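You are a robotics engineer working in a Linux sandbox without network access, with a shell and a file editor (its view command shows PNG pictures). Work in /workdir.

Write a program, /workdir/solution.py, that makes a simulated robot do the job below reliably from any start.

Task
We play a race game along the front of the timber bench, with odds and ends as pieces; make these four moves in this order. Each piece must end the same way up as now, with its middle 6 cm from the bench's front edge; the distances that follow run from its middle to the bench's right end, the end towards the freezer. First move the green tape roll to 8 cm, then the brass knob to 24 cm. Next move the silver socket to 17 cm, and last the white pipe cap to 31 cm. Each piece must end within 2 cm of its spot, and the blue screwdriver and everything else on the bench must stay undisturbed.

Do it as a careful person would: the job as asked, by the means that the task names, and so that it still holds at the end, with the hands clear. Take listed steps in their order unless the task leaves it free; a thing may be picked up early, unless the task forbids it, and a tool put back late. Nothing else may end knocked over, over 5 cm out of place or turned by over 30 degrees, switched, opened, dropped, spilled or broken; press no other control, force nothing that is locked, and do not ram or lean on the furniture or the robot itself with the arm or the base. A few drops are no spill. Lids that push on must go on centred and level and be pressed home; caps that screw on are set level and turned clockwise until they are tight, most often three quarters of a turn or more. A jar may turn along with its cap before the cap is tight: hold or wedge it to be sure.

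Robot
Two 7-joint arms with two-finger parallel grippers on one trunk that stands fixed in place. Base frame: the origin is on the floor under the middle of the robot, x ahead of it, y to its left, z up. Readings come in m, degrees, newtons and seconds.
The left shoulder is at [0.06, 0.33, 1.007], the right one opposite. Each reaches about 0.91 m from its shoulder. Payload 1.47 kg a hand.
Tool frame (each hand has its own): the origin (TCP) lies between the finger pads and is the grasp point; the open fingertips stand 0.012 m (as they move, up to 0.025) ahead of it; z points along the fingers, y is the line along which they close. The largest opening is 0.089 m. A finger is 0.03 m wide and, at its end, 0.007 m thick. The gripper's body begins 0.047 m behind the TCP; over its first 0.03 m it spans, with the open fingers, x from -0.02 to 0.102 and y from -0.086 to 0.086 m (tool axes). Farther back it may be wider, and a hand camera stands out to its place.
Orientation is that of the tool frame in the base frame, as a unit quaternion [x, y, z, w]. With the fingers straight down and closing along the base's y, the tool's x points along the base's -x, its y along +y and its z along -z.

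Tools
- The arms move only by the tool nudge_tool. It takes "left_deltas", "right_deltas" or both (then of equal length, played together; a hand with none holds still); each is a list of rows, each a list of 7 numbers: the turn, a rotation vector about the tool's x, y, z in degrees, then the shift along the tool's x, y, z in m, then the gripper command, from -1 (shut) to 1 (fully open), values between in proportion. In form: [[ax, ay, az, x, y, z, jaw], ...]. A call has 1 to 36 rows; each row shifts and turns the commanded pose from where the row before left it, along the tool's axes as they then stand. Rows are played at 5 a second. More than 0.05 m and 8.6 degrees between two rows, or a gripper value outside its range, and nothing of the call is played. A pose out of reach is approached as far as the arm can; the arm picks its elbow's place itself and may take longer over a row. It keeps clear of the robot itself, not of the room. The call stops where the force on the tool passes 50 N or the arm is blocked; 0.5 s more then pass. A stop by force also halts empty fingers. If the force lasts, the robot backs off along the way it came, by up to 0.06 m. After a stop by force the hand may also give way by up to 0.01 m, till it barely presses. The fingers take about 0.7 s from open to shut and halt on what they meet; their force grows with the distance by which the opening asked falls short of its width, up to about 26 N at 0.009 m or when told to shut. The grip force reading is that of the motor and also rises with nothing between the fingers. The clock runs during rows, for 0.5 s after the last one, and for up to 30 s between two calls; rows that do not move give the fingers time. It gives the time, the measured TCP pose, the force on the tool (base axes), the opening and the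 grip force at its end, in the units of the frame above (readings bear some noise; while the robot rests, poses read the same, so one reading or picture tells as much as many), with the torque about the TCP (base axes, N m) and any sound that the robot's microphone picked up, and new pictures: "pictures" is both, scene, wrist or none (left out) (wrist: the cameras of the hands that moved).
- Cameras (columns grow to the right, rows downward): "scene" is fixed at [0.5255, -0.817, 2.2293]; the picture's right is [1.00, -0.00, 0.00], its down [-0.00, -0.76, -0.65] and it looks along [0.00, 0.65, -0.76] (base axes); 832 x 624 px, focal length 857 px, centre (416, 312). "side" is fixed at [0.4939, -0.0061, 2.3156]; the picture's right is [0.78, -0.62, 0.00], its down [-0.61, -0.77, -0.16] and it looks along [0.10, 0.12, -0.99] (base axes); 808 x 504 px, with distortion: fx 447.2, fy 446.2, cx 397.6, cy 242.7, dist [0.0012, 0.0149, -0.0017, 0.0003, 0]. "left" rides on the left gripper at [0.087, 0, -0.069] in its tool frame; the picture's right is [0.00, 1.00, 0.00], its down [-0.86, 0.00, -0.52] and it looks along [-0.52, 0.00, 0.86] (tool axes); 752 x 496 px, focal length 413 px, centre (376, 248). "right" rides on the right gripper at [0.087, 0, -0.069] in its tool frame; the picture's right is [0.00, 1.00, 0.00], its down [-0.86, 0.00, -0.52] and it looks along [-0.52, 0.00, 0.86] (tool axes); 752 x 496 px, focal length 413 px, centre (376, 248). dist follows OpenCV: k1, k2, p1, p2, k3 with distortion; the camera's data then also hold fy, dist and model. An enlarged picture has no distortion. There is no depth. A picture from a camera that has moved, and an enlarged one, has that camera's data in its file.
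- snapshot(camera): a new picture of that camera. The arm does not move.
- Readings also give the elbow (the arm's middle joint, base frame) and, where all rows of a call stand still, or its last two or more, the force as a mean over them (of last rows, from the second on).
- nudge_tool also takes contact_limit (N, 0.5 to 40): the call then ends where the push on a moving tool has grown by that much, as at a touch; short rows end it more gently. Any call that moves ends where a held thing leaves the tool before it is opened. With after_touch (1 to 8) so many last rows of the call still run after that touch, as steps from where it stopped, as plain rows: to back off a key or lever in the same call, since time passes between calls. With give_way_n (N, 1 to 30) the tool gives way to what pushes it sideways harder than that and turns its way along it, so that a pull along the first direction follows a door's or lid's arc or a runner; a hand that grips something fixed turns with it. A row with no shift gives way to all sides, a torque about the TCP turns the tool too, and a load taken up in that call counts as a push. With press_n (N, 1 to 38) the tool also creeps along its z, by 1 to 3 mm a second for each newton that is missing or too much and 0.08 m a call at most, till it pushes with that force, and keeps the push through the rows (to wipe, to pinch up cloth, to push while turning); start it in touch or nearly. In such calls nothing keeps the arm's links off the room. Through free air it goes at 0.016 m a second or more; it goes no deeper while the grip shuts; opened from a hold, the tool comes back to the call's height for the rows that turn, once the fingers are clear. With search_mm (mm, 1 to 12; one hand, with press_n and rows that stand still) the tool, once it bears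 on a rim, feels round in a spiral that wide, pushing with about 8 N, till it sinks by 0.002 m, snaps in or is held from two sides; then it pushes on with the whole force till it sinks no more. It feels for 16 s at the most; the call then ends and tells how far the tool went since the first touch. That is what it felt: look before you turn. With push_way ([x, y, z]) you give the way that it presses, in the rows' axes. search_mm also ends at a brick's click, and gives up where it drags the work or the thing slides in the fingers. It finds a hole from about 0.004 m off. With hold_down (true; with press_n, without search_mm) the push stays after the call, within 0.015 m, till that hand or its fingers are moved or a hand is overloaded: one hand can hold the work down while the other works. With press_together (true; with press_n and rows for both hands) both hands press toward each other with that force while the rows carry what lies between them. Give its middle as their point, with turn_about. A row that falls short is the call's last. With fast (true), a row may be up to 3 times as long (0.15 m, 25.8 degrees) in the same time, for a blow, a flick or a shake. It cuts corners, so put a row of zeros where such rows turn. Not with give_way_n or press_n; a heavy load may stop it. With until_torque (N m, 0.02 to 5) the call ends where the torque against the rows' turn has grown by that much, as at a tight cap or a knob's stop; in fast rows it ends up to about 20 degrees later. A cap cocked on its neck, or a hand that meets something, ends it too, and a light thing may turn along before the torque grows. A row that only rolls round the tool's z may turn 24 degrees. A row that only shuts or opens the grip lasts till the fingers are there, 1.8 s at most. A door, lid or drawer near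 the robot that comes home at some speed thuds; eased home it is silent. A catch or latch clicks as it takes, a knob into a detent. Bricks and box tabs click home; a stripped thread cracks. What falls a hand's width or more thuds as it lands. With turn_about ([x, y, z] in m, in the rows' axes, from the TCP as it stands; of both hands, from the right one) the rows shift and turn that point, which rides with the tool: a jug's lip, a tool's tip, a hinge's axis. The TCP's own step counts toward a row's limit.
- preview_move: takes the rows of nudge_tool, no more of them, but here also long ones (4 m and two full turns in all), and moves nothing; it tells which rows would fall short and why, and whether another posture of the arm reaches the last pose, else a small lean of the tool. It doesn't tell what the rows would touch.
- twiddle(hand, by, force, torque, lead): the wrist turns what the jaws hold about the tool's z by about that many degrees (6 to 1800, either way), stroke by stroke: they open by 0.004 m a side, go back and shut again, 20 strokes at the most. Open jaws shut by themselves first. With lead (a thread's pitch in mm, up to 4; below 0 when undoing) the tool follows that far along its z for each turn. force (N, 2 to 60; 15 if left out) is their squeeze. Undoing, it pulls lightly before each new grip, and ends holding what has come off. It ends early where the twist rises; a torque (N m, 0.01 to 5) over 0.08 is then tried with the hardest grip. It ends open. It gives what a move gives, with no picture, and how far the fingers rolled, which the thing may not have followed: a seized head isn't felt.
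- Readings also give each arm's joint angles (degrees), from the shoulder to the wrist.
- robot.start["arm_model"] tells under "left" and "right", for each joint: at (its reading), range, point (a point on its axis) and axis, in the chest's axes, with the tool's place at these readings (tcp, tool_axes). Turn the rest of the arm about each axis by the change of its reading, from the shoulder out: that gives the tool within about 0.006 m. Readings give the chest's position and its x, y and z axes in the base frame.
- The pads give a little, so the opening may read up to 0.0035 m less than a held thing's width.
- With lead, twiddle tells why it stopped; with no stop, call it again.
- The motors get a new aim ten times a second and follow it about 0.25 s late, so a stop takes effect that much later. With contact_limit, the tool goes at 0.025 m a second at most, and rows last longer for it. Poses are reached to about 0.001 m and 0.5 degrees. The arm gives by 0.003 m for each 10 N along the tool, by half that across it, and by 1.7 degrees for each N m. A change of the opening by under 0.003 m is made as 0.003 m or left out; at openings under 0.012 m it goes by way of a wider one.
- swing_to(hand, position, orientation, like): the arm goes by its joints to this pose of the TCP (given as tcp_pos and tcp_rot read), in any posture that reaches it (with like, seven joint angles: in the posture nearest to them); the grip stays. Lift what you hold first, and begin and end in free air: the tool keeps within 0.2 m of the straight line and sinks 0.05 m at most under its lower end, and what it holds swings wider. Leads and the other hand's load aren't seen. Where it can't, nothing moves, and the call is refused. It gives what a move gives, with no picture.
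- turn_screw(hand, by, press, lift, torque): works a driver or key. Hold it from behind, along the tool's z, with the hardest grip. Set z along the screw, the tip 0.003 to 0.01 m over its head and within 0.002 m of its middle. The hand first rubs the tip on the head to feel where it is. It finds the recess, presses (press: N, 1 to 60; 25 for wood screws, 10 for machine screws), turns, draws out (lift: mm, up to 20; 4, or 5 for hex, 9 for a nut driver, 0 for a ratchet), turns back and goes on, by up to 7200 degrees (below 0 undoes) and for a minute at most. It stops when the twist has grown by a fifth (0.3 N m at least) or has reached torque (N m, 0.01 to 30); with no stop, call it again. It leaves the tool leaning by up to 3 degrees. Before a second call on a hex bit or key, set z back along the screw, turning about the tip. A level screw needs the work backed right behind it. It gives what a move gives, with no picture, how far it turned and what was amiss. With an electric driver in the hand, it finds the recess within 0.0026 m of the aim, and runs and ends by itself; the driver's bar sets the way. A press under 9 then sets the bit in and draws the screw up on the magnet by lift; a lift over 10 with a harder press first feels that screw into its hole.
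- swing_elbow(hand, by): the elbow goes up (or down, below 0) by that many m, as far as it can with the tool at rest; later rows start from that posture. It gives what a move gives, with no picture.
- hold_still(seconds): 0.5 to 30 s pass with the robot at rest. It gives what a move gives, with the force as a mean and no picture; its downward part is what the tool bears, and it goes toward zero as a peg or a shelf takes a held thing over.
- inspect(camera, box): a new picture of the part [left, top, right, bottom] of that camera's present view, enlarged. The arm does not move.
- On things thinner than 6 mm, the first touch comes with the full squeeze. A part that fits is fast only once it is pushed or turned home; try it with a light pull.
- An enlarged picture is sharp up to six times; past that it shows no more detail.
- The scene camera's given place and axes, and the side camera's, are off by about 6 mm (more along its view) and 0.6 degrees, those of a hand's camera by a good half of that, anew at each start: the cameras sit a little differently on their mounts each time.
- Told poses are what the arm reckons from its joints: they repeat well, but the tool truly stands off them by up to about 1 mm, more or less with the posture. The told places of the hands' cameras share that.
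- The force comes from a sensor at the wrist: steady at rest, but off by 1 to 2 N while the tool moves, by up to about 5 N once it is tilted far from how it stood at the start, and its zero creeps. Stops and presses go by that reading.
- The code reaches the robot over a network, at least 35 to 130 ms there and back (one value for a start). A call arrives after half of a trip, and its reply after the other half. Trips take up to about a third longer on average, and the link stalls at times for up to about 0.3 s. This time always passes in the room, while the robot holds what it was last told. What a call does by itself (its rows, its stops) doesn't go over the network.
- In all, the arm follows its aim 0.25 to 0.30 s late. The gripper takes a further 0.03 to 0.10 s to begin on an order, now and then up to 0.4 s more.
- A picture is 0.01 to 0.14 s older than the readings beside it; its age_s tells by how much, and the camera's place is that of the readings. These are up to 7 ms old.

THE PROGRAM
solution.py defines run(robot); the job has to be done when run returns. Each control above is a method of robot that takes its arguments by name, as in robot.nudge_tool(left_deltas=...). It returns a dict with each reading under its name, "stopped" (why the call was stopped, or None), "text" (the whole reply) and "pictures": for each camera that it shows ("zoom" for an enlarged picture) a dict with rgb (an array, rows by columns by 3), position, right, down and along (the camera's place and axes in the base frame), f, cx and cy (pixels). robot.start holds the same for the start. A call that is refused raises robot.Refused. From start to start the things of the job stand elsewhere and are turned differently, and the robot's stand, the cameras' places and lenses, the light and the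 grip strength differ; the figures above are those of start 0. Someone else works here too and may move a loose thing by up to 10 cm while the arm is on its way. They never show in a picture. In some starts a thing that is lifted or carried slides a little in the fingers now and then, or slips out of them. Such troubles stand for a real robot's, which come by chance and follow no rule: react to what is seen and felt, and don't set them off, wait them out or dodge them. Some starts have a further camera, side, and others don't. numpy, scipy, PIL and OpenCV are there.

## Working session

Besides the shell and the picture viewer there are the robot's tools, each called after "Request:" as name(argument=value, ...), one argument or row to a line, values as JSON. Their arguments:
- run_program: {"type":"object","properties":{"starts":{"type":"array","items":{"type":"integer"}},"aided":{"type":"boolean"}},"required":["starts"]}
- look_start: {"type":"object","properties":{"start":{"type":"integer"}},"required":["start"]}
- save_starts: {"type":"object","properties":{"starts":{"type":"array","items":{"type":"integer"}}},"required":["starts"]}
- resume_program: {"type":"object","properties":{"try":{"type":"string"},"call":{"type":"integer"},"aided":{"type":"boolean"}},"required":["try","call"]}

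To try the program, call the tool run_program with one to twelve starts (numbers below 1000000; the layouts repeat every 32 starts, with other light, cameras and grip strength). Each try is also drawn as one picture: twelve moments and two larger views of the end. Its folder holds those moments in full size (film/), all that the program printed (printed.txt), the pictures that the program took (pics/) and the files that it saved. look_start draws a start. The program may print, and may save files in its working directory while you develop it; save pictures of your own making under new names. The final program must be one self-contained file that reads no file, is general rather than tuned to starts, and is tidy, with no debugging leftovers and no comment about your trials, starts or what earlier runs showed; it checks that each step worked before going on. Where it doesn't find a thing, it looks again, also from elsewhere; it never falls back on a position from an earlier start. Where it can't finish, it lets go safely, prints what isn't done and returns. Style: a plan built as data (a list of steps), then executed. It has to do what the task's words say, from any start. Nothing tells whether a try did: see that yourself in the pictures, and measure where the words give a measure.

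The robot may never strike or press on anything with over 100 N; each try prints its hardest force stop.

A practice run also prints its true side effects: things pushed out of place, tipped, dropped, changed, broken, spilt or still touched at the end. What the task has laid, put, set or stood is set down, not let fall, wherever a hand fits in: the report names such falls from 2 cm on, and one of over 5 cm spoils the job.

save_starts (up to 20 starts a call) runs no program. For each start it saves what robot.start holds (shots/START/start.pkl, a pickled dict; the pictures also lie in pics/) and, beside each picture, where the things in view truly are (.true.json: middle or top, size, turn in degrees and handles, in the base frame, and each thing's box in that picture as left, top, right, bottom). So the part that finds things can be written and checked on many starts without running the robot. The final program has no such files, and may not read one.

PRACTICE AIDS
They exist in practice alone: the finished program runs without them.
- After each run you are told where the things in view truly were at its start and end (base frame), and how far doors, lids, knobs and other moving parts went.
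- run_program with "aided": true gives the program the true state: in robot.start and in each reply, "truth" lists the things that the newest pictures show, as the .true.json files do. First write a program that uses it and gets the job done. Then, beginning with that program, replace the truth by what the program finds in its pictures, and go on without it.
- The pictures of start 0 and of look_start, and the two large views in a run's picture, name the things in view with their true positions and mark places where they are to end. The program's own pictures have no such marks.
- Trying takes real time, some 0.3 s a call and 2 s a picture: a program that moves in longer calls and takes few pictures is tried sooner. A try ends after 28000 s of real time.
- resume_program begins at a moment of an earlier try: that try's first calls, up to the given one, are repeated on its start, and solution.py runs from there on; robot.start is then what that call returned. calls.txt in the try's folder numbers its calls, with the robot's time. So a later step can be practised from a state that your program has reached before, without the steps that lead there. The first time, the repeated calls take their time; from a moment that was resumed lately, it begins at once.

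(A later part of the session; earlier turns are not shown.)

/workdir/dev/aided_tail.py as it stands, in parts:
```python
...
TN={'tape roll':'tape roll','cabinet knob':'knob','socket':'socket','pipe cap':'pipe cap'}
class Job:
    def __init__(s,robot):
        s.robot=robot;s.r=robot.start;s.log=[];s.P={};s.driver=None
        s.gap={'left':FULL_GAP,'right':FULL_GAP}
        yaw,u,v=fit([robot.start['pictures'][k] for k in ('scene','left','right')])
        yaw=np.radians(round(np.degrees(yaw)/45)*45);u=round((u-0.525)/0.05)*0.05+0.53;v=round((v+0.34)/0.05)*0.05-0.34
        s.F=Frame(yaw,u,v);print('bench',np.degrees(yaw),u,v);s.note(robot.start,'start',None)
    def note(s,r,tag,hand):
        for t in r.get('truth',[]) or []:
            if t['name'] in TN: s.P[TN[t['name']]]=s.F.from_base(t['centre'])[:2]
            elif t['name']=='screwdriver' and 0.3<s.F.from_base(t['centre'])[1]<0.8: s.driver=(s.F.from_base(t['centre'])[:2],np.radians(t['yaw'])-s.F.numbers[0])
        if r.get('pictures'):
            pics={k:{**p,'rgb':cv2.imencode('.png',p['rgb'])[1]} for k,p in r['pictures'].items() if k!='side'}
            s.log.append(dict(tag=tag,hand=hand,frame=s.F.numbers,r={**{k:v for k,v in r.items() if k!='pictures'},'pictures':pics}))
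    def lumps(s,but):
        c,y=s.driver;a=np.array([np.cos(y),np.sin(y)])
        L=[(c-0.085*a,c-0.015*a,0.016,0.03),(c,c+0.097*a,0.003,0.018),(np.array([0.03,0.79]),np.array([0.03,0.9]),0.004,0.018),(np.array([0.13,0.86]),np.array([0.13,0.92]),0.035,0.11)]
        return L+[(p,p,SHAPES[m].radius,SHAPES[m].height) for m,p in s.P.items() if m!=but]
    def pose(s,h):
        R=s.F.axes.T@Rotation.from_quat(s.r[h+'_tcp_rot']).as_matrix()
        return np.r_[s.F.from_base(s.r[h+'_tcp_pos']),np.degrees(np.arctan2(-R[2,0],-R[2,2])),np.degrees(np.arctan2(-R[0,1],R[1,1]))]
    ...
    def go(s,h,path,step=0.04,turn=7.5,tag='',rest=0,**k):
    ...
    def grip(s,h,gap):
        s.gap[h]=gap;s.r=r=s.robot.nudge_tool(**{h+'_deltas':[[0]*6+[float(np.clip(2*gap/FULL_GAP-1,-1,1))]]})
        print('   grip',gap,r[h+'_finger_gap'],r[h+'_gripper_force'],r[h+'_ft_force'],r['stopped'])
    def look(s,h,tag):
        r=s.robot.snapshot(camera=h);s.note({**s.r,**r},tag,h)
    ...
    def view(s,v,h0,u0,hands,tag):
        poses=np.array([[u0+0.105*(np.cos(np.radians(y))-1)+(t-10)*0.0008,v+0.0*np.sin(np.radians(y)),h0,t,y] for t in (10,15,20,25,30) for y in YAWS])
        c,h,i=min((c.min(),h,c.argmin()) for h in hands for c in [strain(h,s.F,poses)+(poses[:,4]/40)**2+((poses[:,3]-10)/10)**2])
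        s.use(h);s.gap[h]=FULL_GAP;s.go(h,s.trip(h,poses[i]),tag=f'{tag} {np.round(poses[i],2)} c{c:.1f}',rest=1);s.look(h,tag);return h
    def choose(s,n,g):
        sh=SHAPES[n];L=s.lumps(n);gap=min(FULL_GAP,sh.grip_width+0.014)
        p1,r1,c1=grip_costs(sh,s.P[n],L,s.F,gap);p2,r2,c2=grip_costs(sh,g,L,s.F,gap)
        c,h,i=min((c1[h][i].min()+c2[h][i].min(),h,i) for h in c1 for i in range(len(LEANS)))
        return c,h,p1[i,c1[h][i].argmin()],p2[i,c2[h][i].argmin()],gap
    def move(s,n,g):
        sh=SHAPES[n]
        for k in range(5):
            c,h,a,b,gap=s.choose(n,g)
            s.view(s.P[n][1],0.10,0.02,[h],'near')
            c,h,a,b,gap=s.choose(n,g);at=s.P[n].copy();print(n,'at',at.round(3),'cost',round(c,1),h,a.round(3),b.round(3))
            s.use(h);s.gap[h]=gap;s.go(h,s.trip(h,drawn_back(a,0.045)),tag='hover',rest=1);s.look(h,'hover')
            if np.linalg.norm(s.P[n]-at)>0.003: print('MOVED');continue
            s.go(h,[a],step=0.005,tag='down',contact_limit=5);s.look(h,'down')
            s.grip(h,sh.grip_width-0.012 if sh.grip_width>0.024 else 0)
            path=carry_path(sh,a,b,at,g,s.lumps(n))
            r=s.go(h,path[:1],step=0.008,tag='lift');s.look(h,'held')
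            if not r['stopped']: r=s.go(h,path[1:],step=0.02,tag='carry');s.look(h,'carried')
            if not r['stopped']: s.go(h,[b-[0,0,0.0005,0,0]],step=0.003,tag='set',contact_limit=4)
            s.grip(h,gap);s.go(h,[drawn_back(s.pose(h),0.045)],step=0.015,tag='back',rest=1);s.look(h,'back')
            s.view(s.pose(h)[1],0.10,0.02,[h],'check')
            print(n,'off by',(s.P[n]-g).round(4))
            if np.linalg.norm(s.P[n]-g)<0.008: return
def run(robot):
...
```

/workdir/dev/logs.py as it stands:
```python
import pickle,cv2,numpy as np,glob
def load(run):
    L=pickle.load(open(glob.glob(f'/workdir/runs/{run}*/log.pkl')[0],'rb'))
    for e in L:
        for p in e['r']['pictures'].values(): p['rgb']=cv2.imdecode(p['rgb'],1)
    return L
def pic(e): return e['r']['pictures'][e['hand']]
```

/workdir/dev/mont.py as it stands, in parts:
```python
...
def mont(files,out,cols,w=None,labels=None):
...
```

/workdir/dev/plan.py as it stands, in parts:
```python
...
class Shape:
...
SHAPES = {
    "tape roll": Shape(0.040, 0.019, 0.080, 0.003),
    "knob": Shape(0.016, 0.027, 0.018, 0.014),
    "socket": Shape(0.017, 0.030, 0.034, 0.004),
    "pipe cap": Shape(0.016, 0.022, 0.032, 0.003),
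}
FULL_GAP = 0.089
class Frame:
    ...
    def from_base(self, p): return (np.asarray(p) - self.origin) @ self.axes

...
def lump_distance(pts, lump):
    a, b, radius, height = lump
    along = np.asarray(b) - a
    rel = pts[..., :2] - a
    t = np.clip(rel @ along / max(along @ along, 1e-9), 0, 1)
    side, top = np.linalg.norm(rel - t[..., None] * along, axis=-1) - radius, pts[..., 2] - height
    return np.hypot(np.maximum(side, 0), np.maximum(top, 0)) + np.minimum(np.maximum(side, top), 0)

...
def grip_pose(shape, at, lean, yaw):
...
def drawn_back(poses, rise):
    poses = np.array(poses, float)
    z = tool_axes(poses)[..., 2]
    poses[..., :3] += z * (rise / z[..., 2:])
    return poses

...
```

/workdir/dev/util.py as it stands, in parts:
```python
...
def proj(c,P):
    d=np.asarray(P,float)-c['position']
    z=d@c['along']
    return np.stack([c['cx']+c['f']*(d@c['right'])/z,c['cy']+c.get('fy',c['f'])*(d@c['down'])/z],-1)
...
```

```bash
cd /workdir; ls runs/007_start0; cat runs/007_start0/calls.txt | head -70; grep -n -i -A14 "^knob at" runs/007_start0/printed.txt | head -60; python3 -c "
import json
for t in json.load(open('shots/0/pics/000_scene.true.json'))['things']: print(t)"
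```

```text
calls.txt
film
film.png
log.pkl
pics
printed.txt
solution.py
1 2.1 s nudge_tool
2 4.4 s nudge_tool
3 4.5 s snapshot
4 5.8 s nudge_tool
5 5.9 s snapshot
6 8.2 s nudge_tool
7 11.3 s nudge_tool
8 11.5 s snapshot
9 13.8 s nudge_tool
10 13.9 s snapshot
11 17.3 s nudge_tool
12 20.5 s nudge_tool
13 20.6 s snapshot
14 22.9 s nudge_tool
15 23.0 s snapshot
16 25.7 s nudge_tool
17 25.8 s snapshot
18 26.9 s nudge_tool
19 28.2 s nudge_tool
20 28.3 s snapshot
21 31.8 s nudge_tool
22 31.9 s snapshot
23 33.8 s nudge_tool
24 34.9 s nudge_tool
25 36.5 s nudge_tool
26 36.6 s snapshot
27 38.3 s nudge_tool
28 38.4 s snapshot
29 41.8 s nudge_tool
30 41.9 s snapshot
31 43.8 s nudge_tool
32 44.0 s snapshot
33 46.8 s nudge_tool
34 47.0 s snapshot
35 48.0 s nudge_tool
36 49.3 s nudge_tool
37 49.4 s snapshot
38 50.7 s nudge_tool
39 52.3 s nudge_tool
40 52.4 s snapshot
41 53.9 s nudge_tool
42 54.0 s snapshot
43 55.8 s nudge_tool
44 55.9 s snapshot
45 58.0 s nudge_tool
46 58.4 s snapshot
47 61.2 s nudge_tool
48 61.4 s snapshot
49 62.4 s nudge_tool
50 63.9 s nudge_tool
51 64.0 s snapshot
52 65.3 s nudge_tool
53 66.9 s nudge_tool
54 67.0 s snapshot
55 68.3 s nudge_tool
56 68.4 s snapshot
57 70.2 s nudge_tool
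58 70.3 s snapshot
59 72.2 s nudge_tool
60 72.4 s snapshot
61 75.2 s nudge_tool
62 75.3 s snapshot
63 76.4 s nudge_tool
64 77.9 s nudge_tool
65 78.0 s snapshot
66 79.2 s nudge_tool
67 80.9 s nudge_tool
68 81.0 s snapshot
69 82.1 s nudge_tool
70 82.2 s snapshot
23:knob at [0.021 0.43 ] cost 0.2 right [ 0.017  0.429  0.043 30.    10.   ] [ 0.056  0.24   0.043 30.     0.   ]
24-44 r hover e [-0.5 -0.1 -1.3] [0.1 0.1]  gap 0.0324 0.1 F [0.1, -0.2, -0.4] j [  57   18  -16   74  -12   63 -145] elb [-0.43  0.12  0.2 ] 
25-47 r down e [0.4 0.4 1.4] [0.2 0.3]  gap 0.0324 0.1 F [0.1, -0.2, 0.0] j [  54   22  -16   75  -11   58 -145] elb [-0.42  0.13  0.19] 
26-   grip 0 0.0208 26.4 [-0.9, -0.5, 3.9] None
27-   carry: lift max 0.015 room 0.0215 over 0.0 u 0.02 0.06
28-49 r lift e [ 0.6 -0.1 -4.9] [-0.4 -0.3] stopped in row 2 (right hand): the held thing left the tool; the commanded pose is now the measured one gap 0.0 21.2 F [-0.2, -0.1, 0.1] j [  54   23  -16   72  -10   60 -146] elb [-0.41  0.13  0.19] 
29-   grip 0.032 0.032 0.0 [0.0, 0.0, -0.5] None
30-52 r back e [0.2 0.1 0.1] [ 0.  -0.1]  gap 0.032 0.1 F [0.1, -0.3, -0.4] j [  55   20  -15   69  -11   66 -145] elb [-0.43  0.12  0.2 ] 
31-54 r check [ 0.03  0.43  0.1  30.   22.  ] c5.0 e [-0.3 -0.1 -0.3] [-0.1 -0.1]  gap 0.0888 0.1 F [0.3, -0.5, -0.4] j [  48   24  -12   64   -4   64 -163] elb [-0.4   0.13  0.19] 
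32-knob off by [-0.03   0.193]
33-56 r near [ 0.02  0.43  0.1  30.   30.  ] c5.4 e [-0.1  0.   0.5] [-0.1  0.2]  gap 0.0888 0.1 F [-0.1, -0.6, -0.2] j [  45   22   -8   66    0   62 -172] elb [-0.4   0.12  0.19] 
34:knob at [0.03  0.433] cost 0.2 right [ 0.026  0.432  0.043 30.    15.   ] [ 0.056  0.24   0.043 30.     0.   ]
35-58 r hover e [-0.  -0.3 -0.8] [0.1 0.1]  gap 0.0324 0.0 F [0.2, -0.4, -0.3] j [  52   19  -12   73  -10   62 -151] elb [-0.42  0.12  0.2 ] 
36-61 r down e [ 0.2 -0.1  0. ] [0.1 0.1]  gap 0.0324 0.1 F [0.1, -0.4, -0.1] j [  50   23  -12   74  -10   56 -151] elb [-0.41  0.13  0.19] 
37-   grip 0 0.0208 26.1 [-0.4, -0.6, 3.8] None
38-   carry: lift max 0.015 room 0.0207 over 0.0 u 0.03 0.06
39-64 r lift e [ 0.5 -0.7 -5.5] [-0.2 -0.3] stopped in row 2 (right hand): the held thing left the tool; the commanded pose is now the measured one gap 0.0 20.8 F [0.0, -0.1, -0.2] j [  50   24  -11   72  -10   59 -151] elb [-0.41  0.13  0.19] 
40-   grip 0.032 0.032 0.0 [0.2, -0.3, -0.3] None
41-67 r back e [0.2 0.6 0.4] [0. 0.]  gap 0.032 0.1 F [0.0, -0.5, -0.3] j [  51   20  -11   69  -10   65 -151] elb [-0.42  0.12  0.19] 
42-68 r check [ 0.03  0.43  0.1  30.   22.  ] c5.0 e [-0.2 -0.4 -0.6] [ 0.  -0.1]  gap 0.0884 0.0 F [0.3, -0.5, -0.2] j [  46   23   -9   65   -5   64 -162] elb [-0.4   0.12  0.19] 
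43-knob off by [-0.02   0.195]
44-70 r near [ 0.02  0.44  0.1  30.   30.  ] c5.4 e [-0.5  0.3  0.7] [0.1 0. ]  gap 0.0888 0.1 F [0.2, -0.7, 0.4] j [  44   22   -6   66   -2   62 -171] elb [-0.4   0.12  0.19] 
45:knob at [0.04  0.435] cost 0.3 right [ 0.036  0.433  0.043 30.    22.   ] [ 0.056  0.24   0.043 30.     0.   ]
46-72 r hover e [-0.4 -0.3 -0.9] [-0.1  0.4]  gap 0.0316 0.1 F [0.1, -0.4, -0.2] j [  47   19   -8   72   -7   60 -161] elb [-0.42  0.11  0.2 ] 
47-75 r down e [ 0.9  0.2 -0.4] [ 0.  -0.1]  gap 0.0316 0.1 F [0.1, -0.6, -0.1] j [  45   24   -7   73   -7   54 -160] elb [-0.4   0.12  0.18] 
48-   grip 0 0.0252 25.9 [0.0, -0.2, 0.5] None
49-   carry: lift max 0.015 room 0.0204 over 0.0 u 0.039999999999999994 0.06
50-78 r lift e [ 0.4 -0.8 -0.4] [-0.5 -0.2] stopped in row 2 (right hand): the held thing left the tool; the commanded pose is now the measured one gap 0.0 21.2 F [0.2, -0.3, 0.0] j [  45   24   -7   69   -6   58 -161] elb [-0.4   0.12  0.18] 
51-   grip 0.032 0.032 0.0 [0.3, -0.3, -0.1] None
52-81 r back e [ 0.1 -0.1  0.4] [0.  0.2]  gap 0.032 0.0 F [0.1, -0.2, -0.4] j [  45   21   -6   67   -7   64 -160] elb [-0.41  0.11  0.19] 
53-82 r check [ 0.03  0.42  0.1  30.   22.  ] c5.0 e [ 0.2 -0.7 -0.2] [ 0.3 -0.1]  gap 0.0884 0.0 F [0.3, -0.3, -0.3] j [  44   23   -6   66   -6   63 -162] elb [-0.4   0.12  0.19] 
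54-knob off by [-0.013  0.198]
55-84 r near [ 0.02  0.44  0.1  30.   30.  ] c5.5 e [-0.1  0.2 -0.5] [-0.4 -0.2]  gap 0.0884 0.1 F [0.4, -0.7, 0.3] j [  42   24   -4   64   -4   64 -170] elb [-0.4   0.12  0.18] 
56:knob at [0.047 0.438] cost 0.3 right [ 0.043  0.436  0.043 30.    22.   ] [ 0.056  0.24   0.043 30.     0.   ]
57-86 r hover e [ 0.1 -0.2  0.1] [0.3 0.2]  gap 0.032 0.0 F [0.2, -0.6, -0.4] j [  44   20   -6   70   -7   60 -160] elb [-0.41  0.11  0.19] 
58-89 r down e [ 0.2 -0.3  0.3] [0.1 0.2]  gap 0.032 0.0 F [0.1, -0.2, 0.0] j [  43   25   -5   71   -8   55 -160] elb [-0.39  0.12  0.18] 
59-   grip 0 0.0 20.1 [-0.6, -0.6, 6.3] None
60-   carry: lift max 0.015 room 0.0204 over 0.0 u 0.049999999999999996 0.06
61-92 r lift e [ 0.4  0.3 -6.5] [-0.8  0.4]  gap 0.0 19.9 F [-0.3, -0.1, 1.9] j [  43   27   -5   67   -7   59 -161] elb [-0.39  0.13  0.18] 
62-93 r carry e [  1.  168.9  -2.6] [-0.3 19. ] stopped in row 3 (right hand): the held thing left the tool; the commanded pose is now the measured one gap 0.0 19.9 F [0.2, -0.5, -0.1] j [  41   25   -6   69   -7   58 -160] elb [-0.39  0.12  0.18] 
63-   grip 0.032 0.032 0.1 [0.0, 0.0, -0.3] None
64-96 r back e [-0.9  0.6  0.3] [0. 0.]  gap 0.032 0.0 F [0.3, -0.3, -0.1] j [  42   21   -5   68   -8   64 -160] elb [-0.4   0.11  0.19] 
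65-97 r check [ 0.02  0.4   0.1  25.   22.  ] c3.9 e [ 0.4 -0.6 -0.3] [-0.1  0.2]  gap 0.0884 0.0 F [0.5, -0.3, 0.0] j [  40   24   -4   61   -5   71 -164] elb [-0.39  0.12  0.18] 
66-knob off by [-0.   0.2]
67-101 r park e [-1.7  1.6 -0.2] [-0.3 -0.5]  gap 0.0884 0.1 F [-0.1, 0.8, -0.2] j [  29  -41  -11  104  -17  111 -127] elb [-0.65 -0.07  0.19] 
68-105 l near [ 0.02  0.44  0.1  15.   -5.  ] c0.3 e [-1.   1.3  0.9] [0.1 0.3]  gap 0.0888 0.0 F [0.0, -0.2, -0.2] j [  34   14  -11   70   -2   82 -162] elb [-0.41  0.61  0.21] 
69:knob at [0.06 0.44] cost 0.6 left [ 0.055  0.44   0.043 35.     0.   ] [  0.055   0.241   0.043  35.    -10.   ]
70-107 l hover e [ 0.   0.  -0.6] [ 0.  -0.1]  gap 0.032 0.1 F [0.2, -0.1, 0.0] j [  38   -1  -10  100  -20   51 -144] elb [-0.48  0.65  0.23] 
71-110 l down e [-0.6  0.1  0.3] [ 0.  -0.1]  gap 0.032 0.0 F [0.1, -0.1, -0.1] j [  36    4  -11  101  -19   44 -144] elb [-0.46  0.64  0.22] 
72-   grip 0 0.0168 26.1 [-1.1, 0.1, 6.4] None
73-   carry: lift max 0.015 room 0.0229 over 0.0 u 0.06 0.06
74-113 l lift e [ 0.7  0.2 -6.4] [-0.4  0.3] stopped in row 2 (left hand): the held thing left the tool; the commanded pose is now the measured one gap 0.0 21.1 F [0.1, -0.2, 0.2] j [  36    5  -11   99  -19   47 -145] elb [-0.45  0.63  0.23] 
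75-   grip 0.032 0.032 0.1 [0.2, -0.1, -0.2] None
76-117 l back e [-0.  -0.6 -1. ] [-0.   0.1]  gap 0.032 0.1 F [0.1, 0.1, -0.2] j [  37    0   -9   98  -19   53 -144] elb [-0.48  0.65  0.23] 
77-119 l check [ 0.02  0.44  0.1  15.   -5.  ] c0.3 e [ 0.4  0.4 -0.3] [ 0.1 -0.3]  gap 0.0884 0.1 F [0.2, -0.1, -0.2] j [  33   14  -10   70   -2   82 -162] elb [-0.41  0.61  0.21] 
78-knob off by [0.019 0.199]
79-123 l park e [-0.1 -1.9  0.7] [-0.1  0.3]  gap 0.0884 0.1 F [0.2, -0.2, -0.4] j [  25  -40  -10  103  -16  110 -129] elb [-0.65  0.74  0.19] 
80-127 r near [ 0.02  0.35  0.1  20.   22.  ] c2.4 e [0.1 0.2 0.2] [-0.1 -0.1]  gap 0.0884 0.0 F [-0.1, -0.1, -0.1] j [  40   21   -9   63    0   77 -170] elb [-0.4   0.1   0.19] 
81-socket at [0.116 0.35 ] cost 0.5 right [ 0.111  0.35   0.033 35.     0.   ] [ 0.055  0.17   0.033 35.     0.   ]
82-129 r hover e [ 0.4 -0.1 -0.1] [0.  0.1]  gap 0.0484 0.0 F [0.1, 0.2, -0.5] j [  44   22  -13   72  -16   58 -141] elb [-0.4   0.11  0.19] 
{'name': 'tape roll', 'centre': [0.655, -0.098, 1.08], 'size': [0.08, 0.08, 0.019], 'yaw': -96.0, 'tilt': 0, 'foot_top_z': [1.07, 1.089], 'box': [472, 423, 524, 473]}
{'name': 'cabinet knob', 'centre': [0.601, 0.09, 1.083], 'size': [0.032, 0.032, 0.027], 'yaw': -65.0, 'tilt': 0, 'foot_top_z': [1.07, 1.097], 'box': [450, 343, 469, 363]}
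{'name': 'socket', 'centre': [0.696, 0.01, 1.085], 'size': [0.034, 0.034, 0.03], 'yaw': -60.0, 'tilt': 0, 'foot_top_z': [1.07, 1.1], 'box': [507, 376, 530, 403]}
{'name': 'pipe cap', 'centre': [0.684, 0.369, 1.081], 'size': [0.032, 0.032, 0.022], 'yaw': 83.0, 'tilt': 0, 'foot_top_z': [1.07, 1.092], 'box': [489, 229, 506, 248]}
{'name': 'screwdriver', 'centre': [0.621, 0.249, 1.085], 'size': [0.2, 0.032, 0.028], 'yaw': 88.0, 'tilt': 1, 'foot_top_z': [1.069, 1.1], 'box': [458, 243, 477, 329]}
```

View /workdir/start0/pics/000_scene.png

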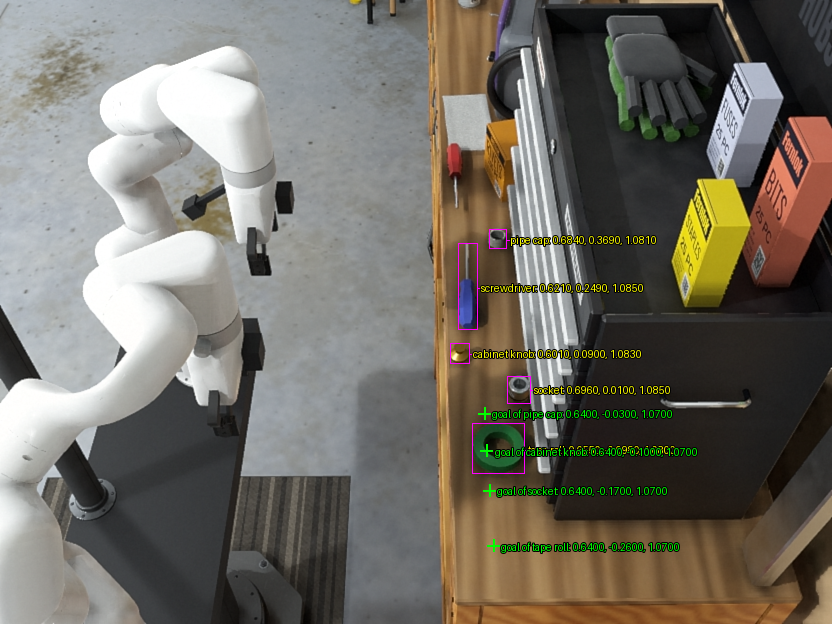

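```bash
cd /workdir; cat > /tmp/k.py <<'E'
import sys;sys.path.insert(0,'dev')
from logs import *;from mont import mont;from util import proj
L=load('007')
for i,e in enumerate(L): print(i,e['tag'],e['hand'],end=' | ')
ims=[];lab=[]
for i,e in enumerate(L):
    if e['hand'] is None: continue
    for t in e['r'].get('truth',[]):
        if t['name']=='cabinet knob':
            p=pic(e);c=proj(p,t['centre']);d=np.linalg.norm(np.array(t['centre'])-p['position'])
            if d<0.2 and 30<c[0]<720 and 30<c[1]<470:
                r=int(0.032*p['f']/d)
                im=cv2.getRectSubPix(p['rgb'][:,:,::-1].copy(),(2*r,2*r),tuple(map(float,c)))
                ims.append(cv2.resize(im[::-1,::-1],(300,300),interpolation=cv2.INTER_CUBIC));lab.append(f"{i} {e['tag']}")
mont(ims[:20],'viz/k.png',5,300,lab)
E
python3 /tmp/k.py
```

```text
0 start None | 1 first right | 2 survey right | 3 survey left | 4 survey left | 5 near right | 6 hover right | 7 down right | 8 held right | 9 carried right | 10 back right | 11 check right | 12 near right | 13 hover right | 14 down right | 15 held right | 16 back right | 17 check right | 18 near right | 19 hover right | 20 down right | 21 held right | 22 back right | 23 check right | 24 near right | 25 hover right | 26 down right | 27 held right | 28 back right | 29 check right | 30 near right | 31 hover right | 32 down right | 33 held right | 34 carried right | 35 back right | 36 check right | 37 near left | 38 hover left | 39 down left | 40 held left | 41 back left | 42 check left | 43 near right | 44 hover right | 45 down right | 46 held right | 47 carried right | 48 back right | 49 check right | 50 near left | 51 hover left | 52 down left | 53 held left | 54 carried left | 55 back left | 56 check left | 57 final right | 
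```

View /workdir/viz/k.png

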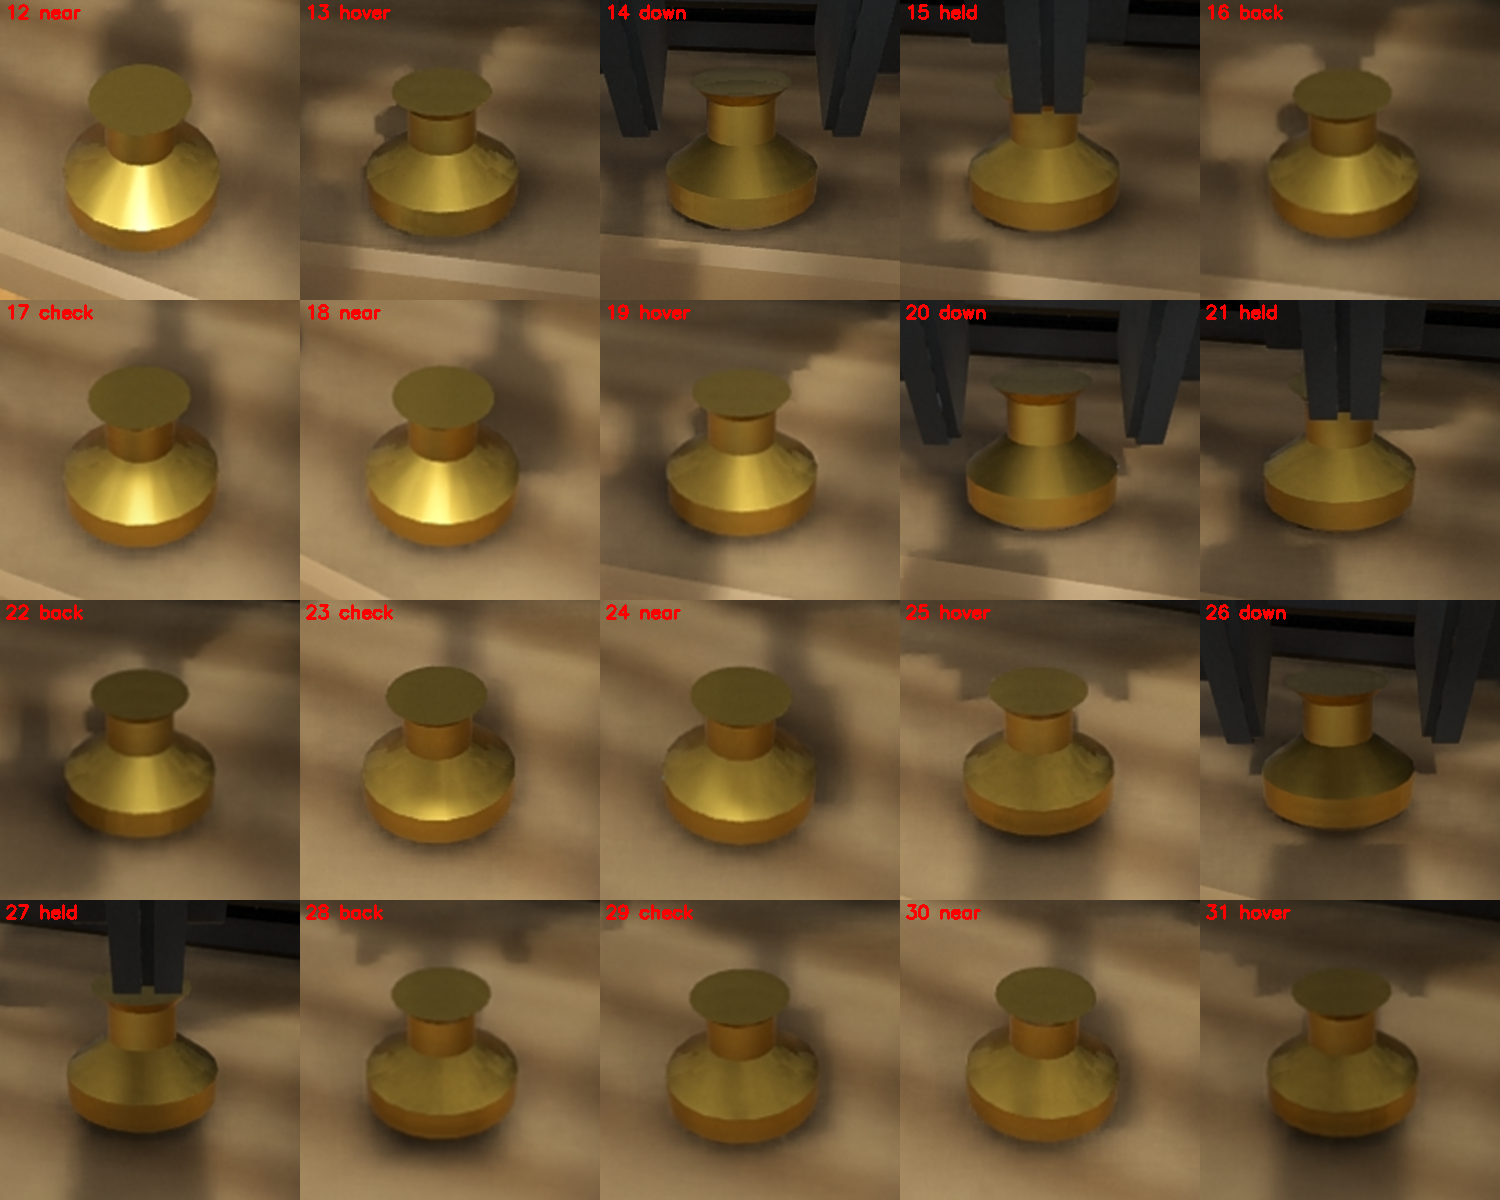

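```bash
cd /workdir; cat > dev/knobtest.py <<'E'

def run(robot):
    np.set_printoptions(suppress=True,linewidth=200)
    j=Job.__new__(Job);j.robot=robot;j.r=robot.start;j.log=[];j.P={};j.gap={'left':FULL_GAP,'right':FULL_GAP};j.F=Frame(0,0.58,-0.34)
    j.driver=(np.array([0.041,0.589]),1.54)
    h='right';j.look(h,'x')
    j.P['knob']=np.array([0.021,0.43])
    for k,(lean,h0,d,shut) in enumerate([(30,0.0015,0.004,0.02),(25,0.0015,0.000,0.02),(40,0.0015,0.003,0.02),(45,0.0015,0.0,0.02),(30,0.004,0.004,0.02),(30,0.0015,0.009,0.02),(30,0.0015,-0.003,0.02),(35,0.001,0.003,0.0)]):
        sh=Shape(0.016,0.027,0.032,h0)
        def gp(at):
            p=grip_pose(sh,at,lean,5);back=0.009*np.cos(np.radians(2*lean));p[0]+=back-d;return p
        at=j.P['knob'].copy();g=np.array([0.06,0.24 if k%2==0 else 0.29]);a=gp(at);b=gp(g)
        print('== variant',lean,h0,d,shut,'at',at)
        j.gap[h]=0.046;j.go(h,[j.pose(h)*[1,1,0,1,1]+[0,0,0.09,0,0],drawn_back(a,0.045)],tag='hover',rest=1)
        j.go(h,[a],step=0.005,tag='down',contact_limit=5)
        j.grip(h,shut)
        r=j.go(h,[a+[0,0,0.015,0,0]],step=0.008,tag='lift');j.look(h,'held');print([t for t in j.log[-1]['r']['truth'] if 'knob' in t['name']])
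        if not r['stopped']: r=j.go(h,[b+[0,0,0.015,0,0]],step=0.02,tag='carry');j.look(h,'carried');print([t for t in j.log[-1]['r']['truth'] if 'knob' in t['name']])
        if not r['stopped']: j.go(h,[b-[0,0,0.0005,0,0]],step=0.003,tag='set',contact_limit=4)
        j.grip(h,0.046);j.go(h,[drawn_back(j.pose(h),0.045)],step=0.015,tag='back',rest=1);j.look(h,'back')
        print('off by',(j.P['knob']-g).round(4))
    pickle.dump(j.log,open('log.pkl','wb'))
E
cat dev/plan.py dev/aided_tail.py dev/knobtest.py > solution.py
```

```text
(no output)
```

Request:
resume_program(
  try="007_start0",
  call=29,
  aided=true,
)

```text
start 0: the program ran to its end; ended at 146 s after 89 calls; force stops 0; side effects: none; picture: runs/008_start0/film.png
truly, at the start (base frame, m): tape roll middle [0.655, -0.098, 1.08], turned -96.0 degrees; cabinet knob middle [0.601, 0.09, 1.083], turned -65.0 degrees; socket middle [0.696, 0.01, 1.085], turned -60.0 degrees; pipe cap middle [0.684, 0.369, 1.081], turned 83.0 degrees; screwdriver middle [0.621, 0.249, 1.085], turned 88.0 degrees
truly, at the end (base frame, m): tape roll middle [0.64, -0.26, 1.08], turned -107.0 degrees; cabinet knob middle [0.639, -0.051, 1.083], turned -69.0 degrees; socket middle [0.696, 0.01, 1.085], turned -60.0 degrees; pipe cap middle [0.684, 0.369, 1.081], turned 83.0 degrees; screwdriver middle [0.621, 0.249, 1.085], turned 88.0 degrees; black chest bottom drawer middle [0.795, 0.11, 1.126], slid to 0.0 (shut 0.0, open 0.213); black chest second drawer middle [0.796, 0.11, 1.22], slid to 0.0 (shut 0.0, open 0.213); black chest third drawer middle [0.798, 0.11, 1.305], slid to 0.0 (shut 0.0, open 0.213); black chest fourth drawer middle [0.801, 0.11, 1.377], slid to 0.0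 (shut 0.0, open 0.213); black chest top drawer middle [0.802, 0.11, 1.436], slid to 0.0 (shut 0.0, open 0.213); screwdriver middle [0.61, 0.55, 1.085], turned -90.0 degrees
truly, parts that move: black chest second drawer slides from 0 (shut) to 213 (open) mm: 0 at the start, 0 to 0 on the way, 0 at the end; black chest third drawer slides from 0 (shut) to 213 (open) mm: 0 at the start, 0 to 0 on the way, 0 at the end; black chest bottom drawer slides from 0 (shut) to 213 (open) mm: 0 at the start, 0 to 0 on the way, 0 at the end; black chest fourth drawer slides from 0 (shut) to 213 (open) mm: 0 at the start, 0 to 0 on the way, 0 at the end; black chest top drawer slides from 0 (shut) to 213 (open) mm: 0 at the start, 0 to 0 on the way, 0 at the end
F [0.3, 0.3, -0.3] j [  47    9  -18   89  -11   56 -152] elb [-0.44  0.07  0.22] 
124 r down e [-0.1  0.3  0.3] [-0.1 -0.1]  gap 0.046 0.1 F [0.1, 0.0, -0.2] j [  48   14  -22   90   -8   50 -153] elb [-0.43  0.08  0.21] 
   grip 0.02 0.0308 26.3 [0.1, -0.1, -0.3] None
126 r lift e [ 0.5  0.1 -0.4] [-0. -0.]  gap 0.0308 26.0 F [0.2, -0.1, -0.7] j [  48   14  -22   88   -7   52 -154] elb [-0.43  0.08  0.21] 
[{'name': 'cabinet knob', 'centre': [0.641, -0.049, 1.098], 'size': [0.032, 0.032, 0.027], 'yaw': -68.0, 'tilt': 0, 'foot_top_z': [1.084, 1.112]}]
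128 r carry e [-0.   0.3  0.2] [-0.1  0.1]  gap 0.0308 25.5 F [-0.1, 0.2, -0.7] j [  45    8  -23   94   -8   50 -158] elb [-0.44  0.06  0.22] 
[{'name': 'cabinet knob', 'centre': [0.641, -0.101, 1.099], 'size': [0.032, 0.032, 0.027], 'yaw': -68.0, 'tilt': 0, 'foot_top_z': [1.085, 1.112]}]
130 r set e [ 0.1 -0.4  0.9] [0.5 0.1]  gap 0.0308 25.6 F [0.4, -0.2, 1.2] j [  45    8  -23   97   -9   46 -157] elb [-0.44  0.06  0.22] 
   grip 0.046 0.046 0.0 [0.2, -0.1, -0.5] None
133 r back e [ 0.1 -0.1  0.1] [-0.4  0.1]  gap 0.046 0.0 F [0.1, -0.1, -0.7] j [  46    3  -22   96  -11   54 -156] elb [-0.46  0.04  0.23] 
off by [ 0.001 -0.001]
== variant 35 0.001 0.003 0.0 at [0.061 0.239]
134 r hover e [ 0.1  0.9 -0.1] [ 0.1 -0.1]  gap 0.046 0.0 F [-0.2, 0.1, -0.8] j [  47   -2  -20  104  -18   46 -150] elb [-0.48  0.03  0.23] 
137 r down e [ 0.6 -0.8  0.2] [ 0.1 -0. ]  gap 0.046 0.1 F [-0.1, -0.2, -0.3] j [  45    4  -21  104  -15   39 -152] elb [-0.46  0.05  0.23] 
   grip 0.0 0.0308 26.0 [-0.1, -0.2, -0.2] None
139 r lift e [-0.1 -0.2 -0.8] [ 0.1 -0.1]  gap 0.0308 25.4 F [-0.2, -0.2, -1.1] j [  45    4  -21  102  -14   42 -152] elb [-0.46  0.05  0.23] 
[{'name': 'cabinet knob', 'centre': [0.64, -0.102, 1.098], 'size': [0.032, 0.032, 0.027], 'yaw': -69.0, 'tilt': 0, 'foot_top_z': [1.085, 1.112]}]
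141 r carry e [0.3 0.  0.9] [0.1 0. ]  gap 0.0308 25.7 F [0.5, -0.4, -0.6] j [  47    9  -19   96  -16   44 -148] elb [-0.44  0.07  0.22] 
[{'name': 'cabinet knob', 'centre': [0.64, -0.05, 1.099], 'size': [0.032, 0.032, 0.027], 'yaw': -69.0, 'tilt': 0, 'foot_top_z': [1.086, 1.113]}]
143 r set e [-0.5 -0.3  0.3] [-0.1  0. ]  gap 0.0308 25.7 F [0.2, 0.1, 0.1] j [  47    9  -19   98  -16   42 -147] elb [-0.44  0.07  0.22] 
   grip 0.046 0.046 0.0 [0.3, -0.2, -0.3] None
145 r back e [0.4 0.3 0.7] [-0.1  0.1]  gap 0.046 0.1 F [0.4, 0.0, -0.3] j [  48    3  -17   98  -18   49 -146] elb [-0.47  0.05  0.23] 
off by [-0.001 -0.001]
```

```bash
cd /workdir; cut -c1-170 runs/008_start0/printed.txt | grep -v -E "hover|back|down" 
```

```text
== variant 30 0.0015 0.004 0.02 at [0.021 0.43 ]
   grip 0.02 0.0316 25.6 [0.1, -0.1, -0.4] None
49 r lift e [-0.2  0.2 -0.4] [-0.3  0. ]  gap 0.0316 25.6 F [-0.1, 0.3, -1.0] j [  55   24  -16   72  -12   61 -140] elb [-0.41  0.14  0.18] 
[{'name': 'cabinet knob', 'centre': [0.6, 0.09, 1.098], 'size': [0.032, 0.032, 0.027], 'yaw': -65.0, 'tilt': 0, 'foot_top_z': [1.084, 1.112]}]
52 r carry e [ 0.9 -0.5  1. ] [0.3 0.1]  gap 0.0316 25.9 F [-0.3, 0.1, -0.7] j [  42    7  -19   96  -10   49 -157] elb [-0.45  0.05  0.22] 
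[{'name': 'cabinet knob', 'centre': [0.64, -0.101, 1.099], 'size': [0.032, 0.032, 0.027], 'yaw': -65.0, 'tilt': 0, 'foot_top_z': [1.086, 1.113]}]
54 r set e [-0.4  0.3  1. ] [-0.1 -0. ]  gap 0.0316 25.4 F [0.3, -0.3, 1.1] j [  42    7  -19   98  -10   47 -156] elb [-0.45  0.05  0.22] 
   grip 0.046 0.0464 0.0 [0.2, -0.1, -0.5] None
off by [-0.001  0.   ]
== variant 25 0.0015 0.0 0.02 at [0.059 0.24 ]
   grip 0.02 0.0312 24.8 [0.1, 0.1, -0.3] None
63 r lift e [0.4 0.4 0.3] [0.1 0.1]  gap 0.0312 25.0 F [0.3, 0.2, -0.8] j [  44   12  -23   88   -3   57 -161] elb [-0.43  0.07  0.21] 
[{'name': 'cabinet knob', 'centre': [0.639, -0.101, 1.098], 'size': [0.032, 0.032, 0.027], 'yaw': -66.0, 'tilt': 1, 'foot_top_z': [1.084, 1.112]}]
64 r carry e [-0.  -0.1  0.4] [ 0.1 -0.5]  gap 0.0312 24.9 F [0.2, 0.0, -1.0] j [  46   17  -22   81   -4   60 -156] elb [-0.42  0.09  0.2 ] 
[{'name': 'cabinet knob', 'centre': [0.639, -0.051, 1.098], 'size': [0.032, 0.032, 0.027], 'yaw': -67.0, 'tilt': 0, 'foot_top_z': [1.084, 1.111]}]
66 r set e [ 0.5 -0.1  1.3] [-0.4  0.1]  gap 0.0312 25.1 F [0.6, 0.3, 0.9] j [  46   17  -21   83   -4   58 -157] elb [-0.41  0.09  0.2 ] 
   grip 0.046 0.046 0.0 [0.3, -0.2, -0.5] None
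off by [-0.001 -0.001]
== variant 40 0.0015 0.003 0.02 at [0.059 0.289]
   grip 0.02 0.0312 25.9 [0.0, -0.3, 0.1] None
76 r lift e [0.2 0.1 0.3] [0. 0.]  gap 0.0312 25.6 F [0.1, -0.3, -1.0] j [  49    6  -20  102  -23   38 -142] elb [-0.45  0.06  0.22] 
[{'name': 'cabinet knob', 'centre': [0.639, -0.051, 1.097], 'size': [0.032, 0.032, 0.027], 'yaw': -67.0, 'tilt': 0, 'foot_top_z': [1.084, 1.111]}]
77 r carry e [ 0.1 -0.4 -0.5] [ 0. -0.]  gap 0.0312 25.8 F [0.2, -0.5, -1.1] j [  46    1  -21  108  -22   35 -147] elb [-0.47  0.04  0.23] 
[{'name': 'cabinet knob', 'centre': [0.64, -0.1, 1.097], 'size': [0.032, 0.032, 0.027], 'yaw': -67.0, 'tilt': 0, 'foot_top_z': [1.083, 1.11]}]
79 r set e [-0.5  0.1  1.6] [0.2 0. ]  gap 0.0312 25.1 F [0.4, -0.4, 1.7] j [  46    1  -21  110  -22   33 -146] elb [-0.47  0.04  0.23] 
   grip 0.046 0.046 0.0 [-0.1, -0.4, -0.7] None
off by [0. 0.]
== variant 45 0.0015 0.0 0.02 at [0.06 0.24]
   grip 0.02 0.0312 26.0 [0.3, -0.4, -0.1] None
89 r lift e [-0.4 -0.5  0.8] [-0.  0.]  gap 0.0312 26.0 F [0.0, -0.3, -0.8] j [  44   -1  -19  112  -29   28 -140] elb [-0.48  0.03  0.23] 
[{'name': 'cabinet knob', 'centre': [0.638, -0.101, 1.099], 'size': [0.032, 0.032, 0.027], 'yaw': -67.0, 'tilt': 0, 'foot_top_z': [1.085, 1.113]}]
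90 r carry e [ 0.1  1.2 -0.6] [ 0.3 -0.1]  gap 0.0312 25.8 F [0.2, -0.4, -1.2] j [  45    4  -17  106  -32   31 -134] elb [-0.46  0.05  0.23] 
[{'name': 'cabinet knob', 'centre': [0.639, -0.05, 1.098], 'size': [0.032, 0.032, 0.027], 'yaw': -67.0, 'tilt': 0, 'foot_top_z': [1.084, 1.112]}]
92 r set e [-0.3 -0.7  0.7] [-0. -0.]  gap 0.0312 26.2 F [-0.2, -0.3, 1.1] j [  45    4  -17  108  -32   30 -133] elb [-0.46  0.05  0.23] 
   grip 0.046 0.046 0.1 [0.1, -0.3, -0.1] None
off by [-0.001 -0.001]
== variant 30 0.004 0.004 0.02 at [0.059 0.289]
   grip 0.02 0.0312 25.8 [0.2, 0.0, -0.2] None
102 r lift e [-0.3  0.2 -0.1] [-0.3 -0.1]  gap 0.0312 25.2 F [0.2, 0.0, -1.2] j [  49   12  -22   89   -9   52 -153] elb [-0.43  0.08  0.21] 
[{'name': 'cabinet knob', 'centre': [0.638, -0.051, 1.099], 'size': [0.032, 0.032, 0.027], 'yaw': -67.0, 'tilt': 0, 'foot_top_z': [1.085, 1.113]}]
103 r carry e [ 0.4 -0.3 -0.5] [ 0.3 -0. ]  gap 0.0312 26.2 F [0.0, 0.0, -1.2] j [  46    7  -23   96   -8   49 -157] elb [-0.45  0.05  0.22] 
[{'name': 'cabinet knob', 'centre': [0.64, -0.101, 1.099], 'size': [0.032, 0.032, 0.027], 'yaw': -67.0, 'tilt': 0, 'foot_top_z': [1.085, 1.112]}]
105 r set e [ 0.5 -0.5  0.6] [-0.2  0.1]  gap 0.0312 25.4 F [0.3, 0.1, -0.6] j [  46    7  -23   98   -9   48 -157] elb [-0.45  0.06  0.22] 
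   grip 0.046 0.046 0.1 [0.3, 0.1, -0.3] None
off by [ 0.    -0.001]
== variant 30 0.0015 0.009 0.02 at [0.06  0.239]
   grip 0.02 0.0308 25.8 [0.1, -0.3, 0.1] None
114 r lift e [ 0.2 -0.5  0. ] [0.2 0.1]  gap 0.0308 25.1 F [0.1, -0.1, -0.9] j [  45    6  -22   97  -10   49 -156] elb [-0.45  0.05  0.22] 
[{'name': 'cabinet knob', 'centre': [0.64, -0.101, 1.098], 'size': [0.032, 0.032, 0.027], 'yaw': -67.0, 'tilt': 0, 'foot_top_z': [1.085, 1.112]}]
116 r carry e [ 0.4  0.1 -0.1] [-0.3 -0.1]  gap 0.0308 25.8 F [0.2, 0.0, -1.0] j [  47   11  -19   90  -10   52 -152] elb [-0.43  0.07  0.22] 
[{'name': 'cabinet knob', 'centre': [0.641, -0.05, 1.098], 'size': [0.032, 0.032, 0.027], 'yaw': -67.0, 'tilt': 1, 'foot_top_z': [1.084, 1.111]}]
118 r set e [0.1 0.3 1. ] [ 0.3 -0. ]  gap 0.0308 26.1 F [0.2, 0.4, 0.6] j [  47   11  -19   94  -11   49 -151] elb [-0.44  0.07  0.22] 
   grip 0.046 0.046 0.0 [0.2, 0.0, -0.1] None
off by [0.    0.001]
== variant 30 0.0015 -0.003 0.02 at [0.06  0.291]
   grip 0.02 0.0308 26.3 [0.1, -0.1, -0.3] None
126 r lift e [ 0.5  0.1 -0.4] [-0. -0.]  gap 0.0308 26.0 F [0.2, -0.1, -0.7] j [  48   14  -22   88   -7   52 -154] elb [-0.43  0.08  0.21] 
[{'name': 'cabinet knob', 'centre': [0.641, -0.049, 1.098], 'size': [0.032, 0.032, 0.027], 'yaw': -68.0, 'tilt': 0, 'foot_top_z': [1.084, 1.112]}]
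128 r carry e [-0.   0.3  0.2] [-0.1  0.1]  gap 0.0308 25.5 F [-0.1, 0.2, -0.7] j [  45    8  -23   94   -8   50 -158] elb [-0.44  0.06  0.22] 
[{'name': 'cabinet knob', 'centre': [0.641, -0.101, 1.099], 'size': [0.032, 0.032, 0.027], 'yaw': -68.0, 'tilt': 0, 'foot_top_z': [1.085, 1.112]}]
130 r set e [ 0.1 -0.4  0.9] [0.5 0.1]  gap 0.0308 25.6 F [0.4, -0.2, 1.2] j [  45    8  -23   97   -9   46 -157] elb [-0.44  0.06  0.22] 
   grip 0.046 0.046 0.0 [0.2, -0.1, -0.5] None
off by [ 0.001 -0.001]
== variant 35 0.001 0.003 0.0 at [0.061 0.239]
   grip 0.0 0.0308 26.0 [-0.1, -0.2, -0.2] None
139 r lift e [-0.1 -0.2 -0.8] [ 0.1 -0.1]  gap 0.0308 25.4 F [-0.2, -0.2, -1.1] j [  45    4  -21  102  -14   42 -152] elb [-0.46  0.05  0.23] 
[{'name': 'cabinet knob', 'centre': [0.64, -0.102, 1.098], 'size': [0.032, 0.032, 0.027], 'yaw': -69.0, 'tilt': 0, 'foot_top_z': [1.085, 1.112]}]
141 r carry e [0.3 0.  0.9] [0.1 0. ]  gap 0.0308 25.7 F [0.5, -0.4, -0.6] j [  47    9  -19   96  -16   44 -148] elb [-0.44  0.07  0.22] 
[{'name': 'cabinet knob', 'centre': [0.64, -0.05, 1.099], 'size': [0.032, 0.032, 0.027], 'yaw': -69.0, 'tilt': 0, 'foot_top_z': [1.086, 1.113]}]
143 r set e [-0.5 -0.3  0.3] [-0.1  0. ]  gap 0.0308 25.7 F [0.2, 0.1, 0.1] j [  47    9  -19   98  -16   42 -147] elb [-0.44  0.07  0.22] 
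   grip 0.046 0.046 0.0 [0.3, -0.2, -0.3] None
off by [-0.001 -0.001]
```

```bash
cd /workdir; python3 - <<'E'
s=open('dev/plan.py').read()
s=s.replace('"knob": Shape(0.016, 0.027, 0.018, 0.014)','"knob": Shape(0.016, 0.027, 0.032, 0.002)')
open('dev/plan.py','w').write(s)
s=open('dev/aided_tail.py').read()
s=s.replace("""            if t['name'] in TN: s.P[TN[t['name']]]=s.F.from_base(t['centre'])[:2]
""","""            key=t['name']+('R' if t['name']=='screwdriver' and s.F.from_base(t['centre'])[1]>0.8 else '');c=np.array(t['centre'])
            if key in s.last and (np.linalg.norm(c-s.last[key])>0.0025 or t.get('tilt',0)>2) and (key in TN or 'screw' in key): print('      TRUTH',tag,key,s.F.from_base(s.last[key]).round(3),'->',s.F.from_base(c).round(3),'tilt',t.get('tilt'),'yaw',t.get('yaw'))
            s.last[key]=c
            if t['name'] in TN: s.P[TN[t['name']]]=s.F.from_base(t['centre'])[:2]
""")
s=s.replace("s.robot=robot;s.r=robot.start;s.log=[];","s.robot=robot;s.r=robot.start;s.log=[];s.last={};")
s=s.replace("""    def move(s,n,g):
        sh=SHAPES[n]
        for k in range(5):
            c,h,a,b,gap=s.choose(n,g)
""","""    def relay(s,n,g):
        sh=SHAPES[n];L=s.lumps(n);best=(np.inf,g);at=s.P[n].copy()
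        for v in np.arange(min(at[1],g[1]),max(at[1],g[1]),0.02):
            m=np.array([0.06,v])
            if min(lump_distance(np.r_[m,0],l) for l in L)<sh.radius+0.015: continue
            c=s.choose(n,m)[0];s.P[n]=m;c+=s.choose(n,g)[0];s.P[n]=at
            if c<best[0]: best=(c,m)
        print('RELAY',best);return best[1]
    def move(s,n,goal):
        sh=SHAPES[n]
        for k in range(6):
            g=goal
            if s.choose(n,g)[0]>40: g=s.relay(n,g)
            c,h,a,b,gap=s.choose(n,g)
""")
s=s.replace("""            s.view(s.pose(h)[1],0.10,0.02,[h],'check')
            print(n,'off by',(s.P[n]-g).round(4))
            if np.linalg.norm(s.P[n]-g)<0.008: return""","""            print(n,'off by',(s.P[n]-g).round(4))
            if np.linalg.norm(s.P[n]-goal)<0.008: return""")
open('dev/aided_tail.py','w').write(s)
E
cat dev/plan.py dev/aided_tail.py > solution.py
```

```text
(no output)
```

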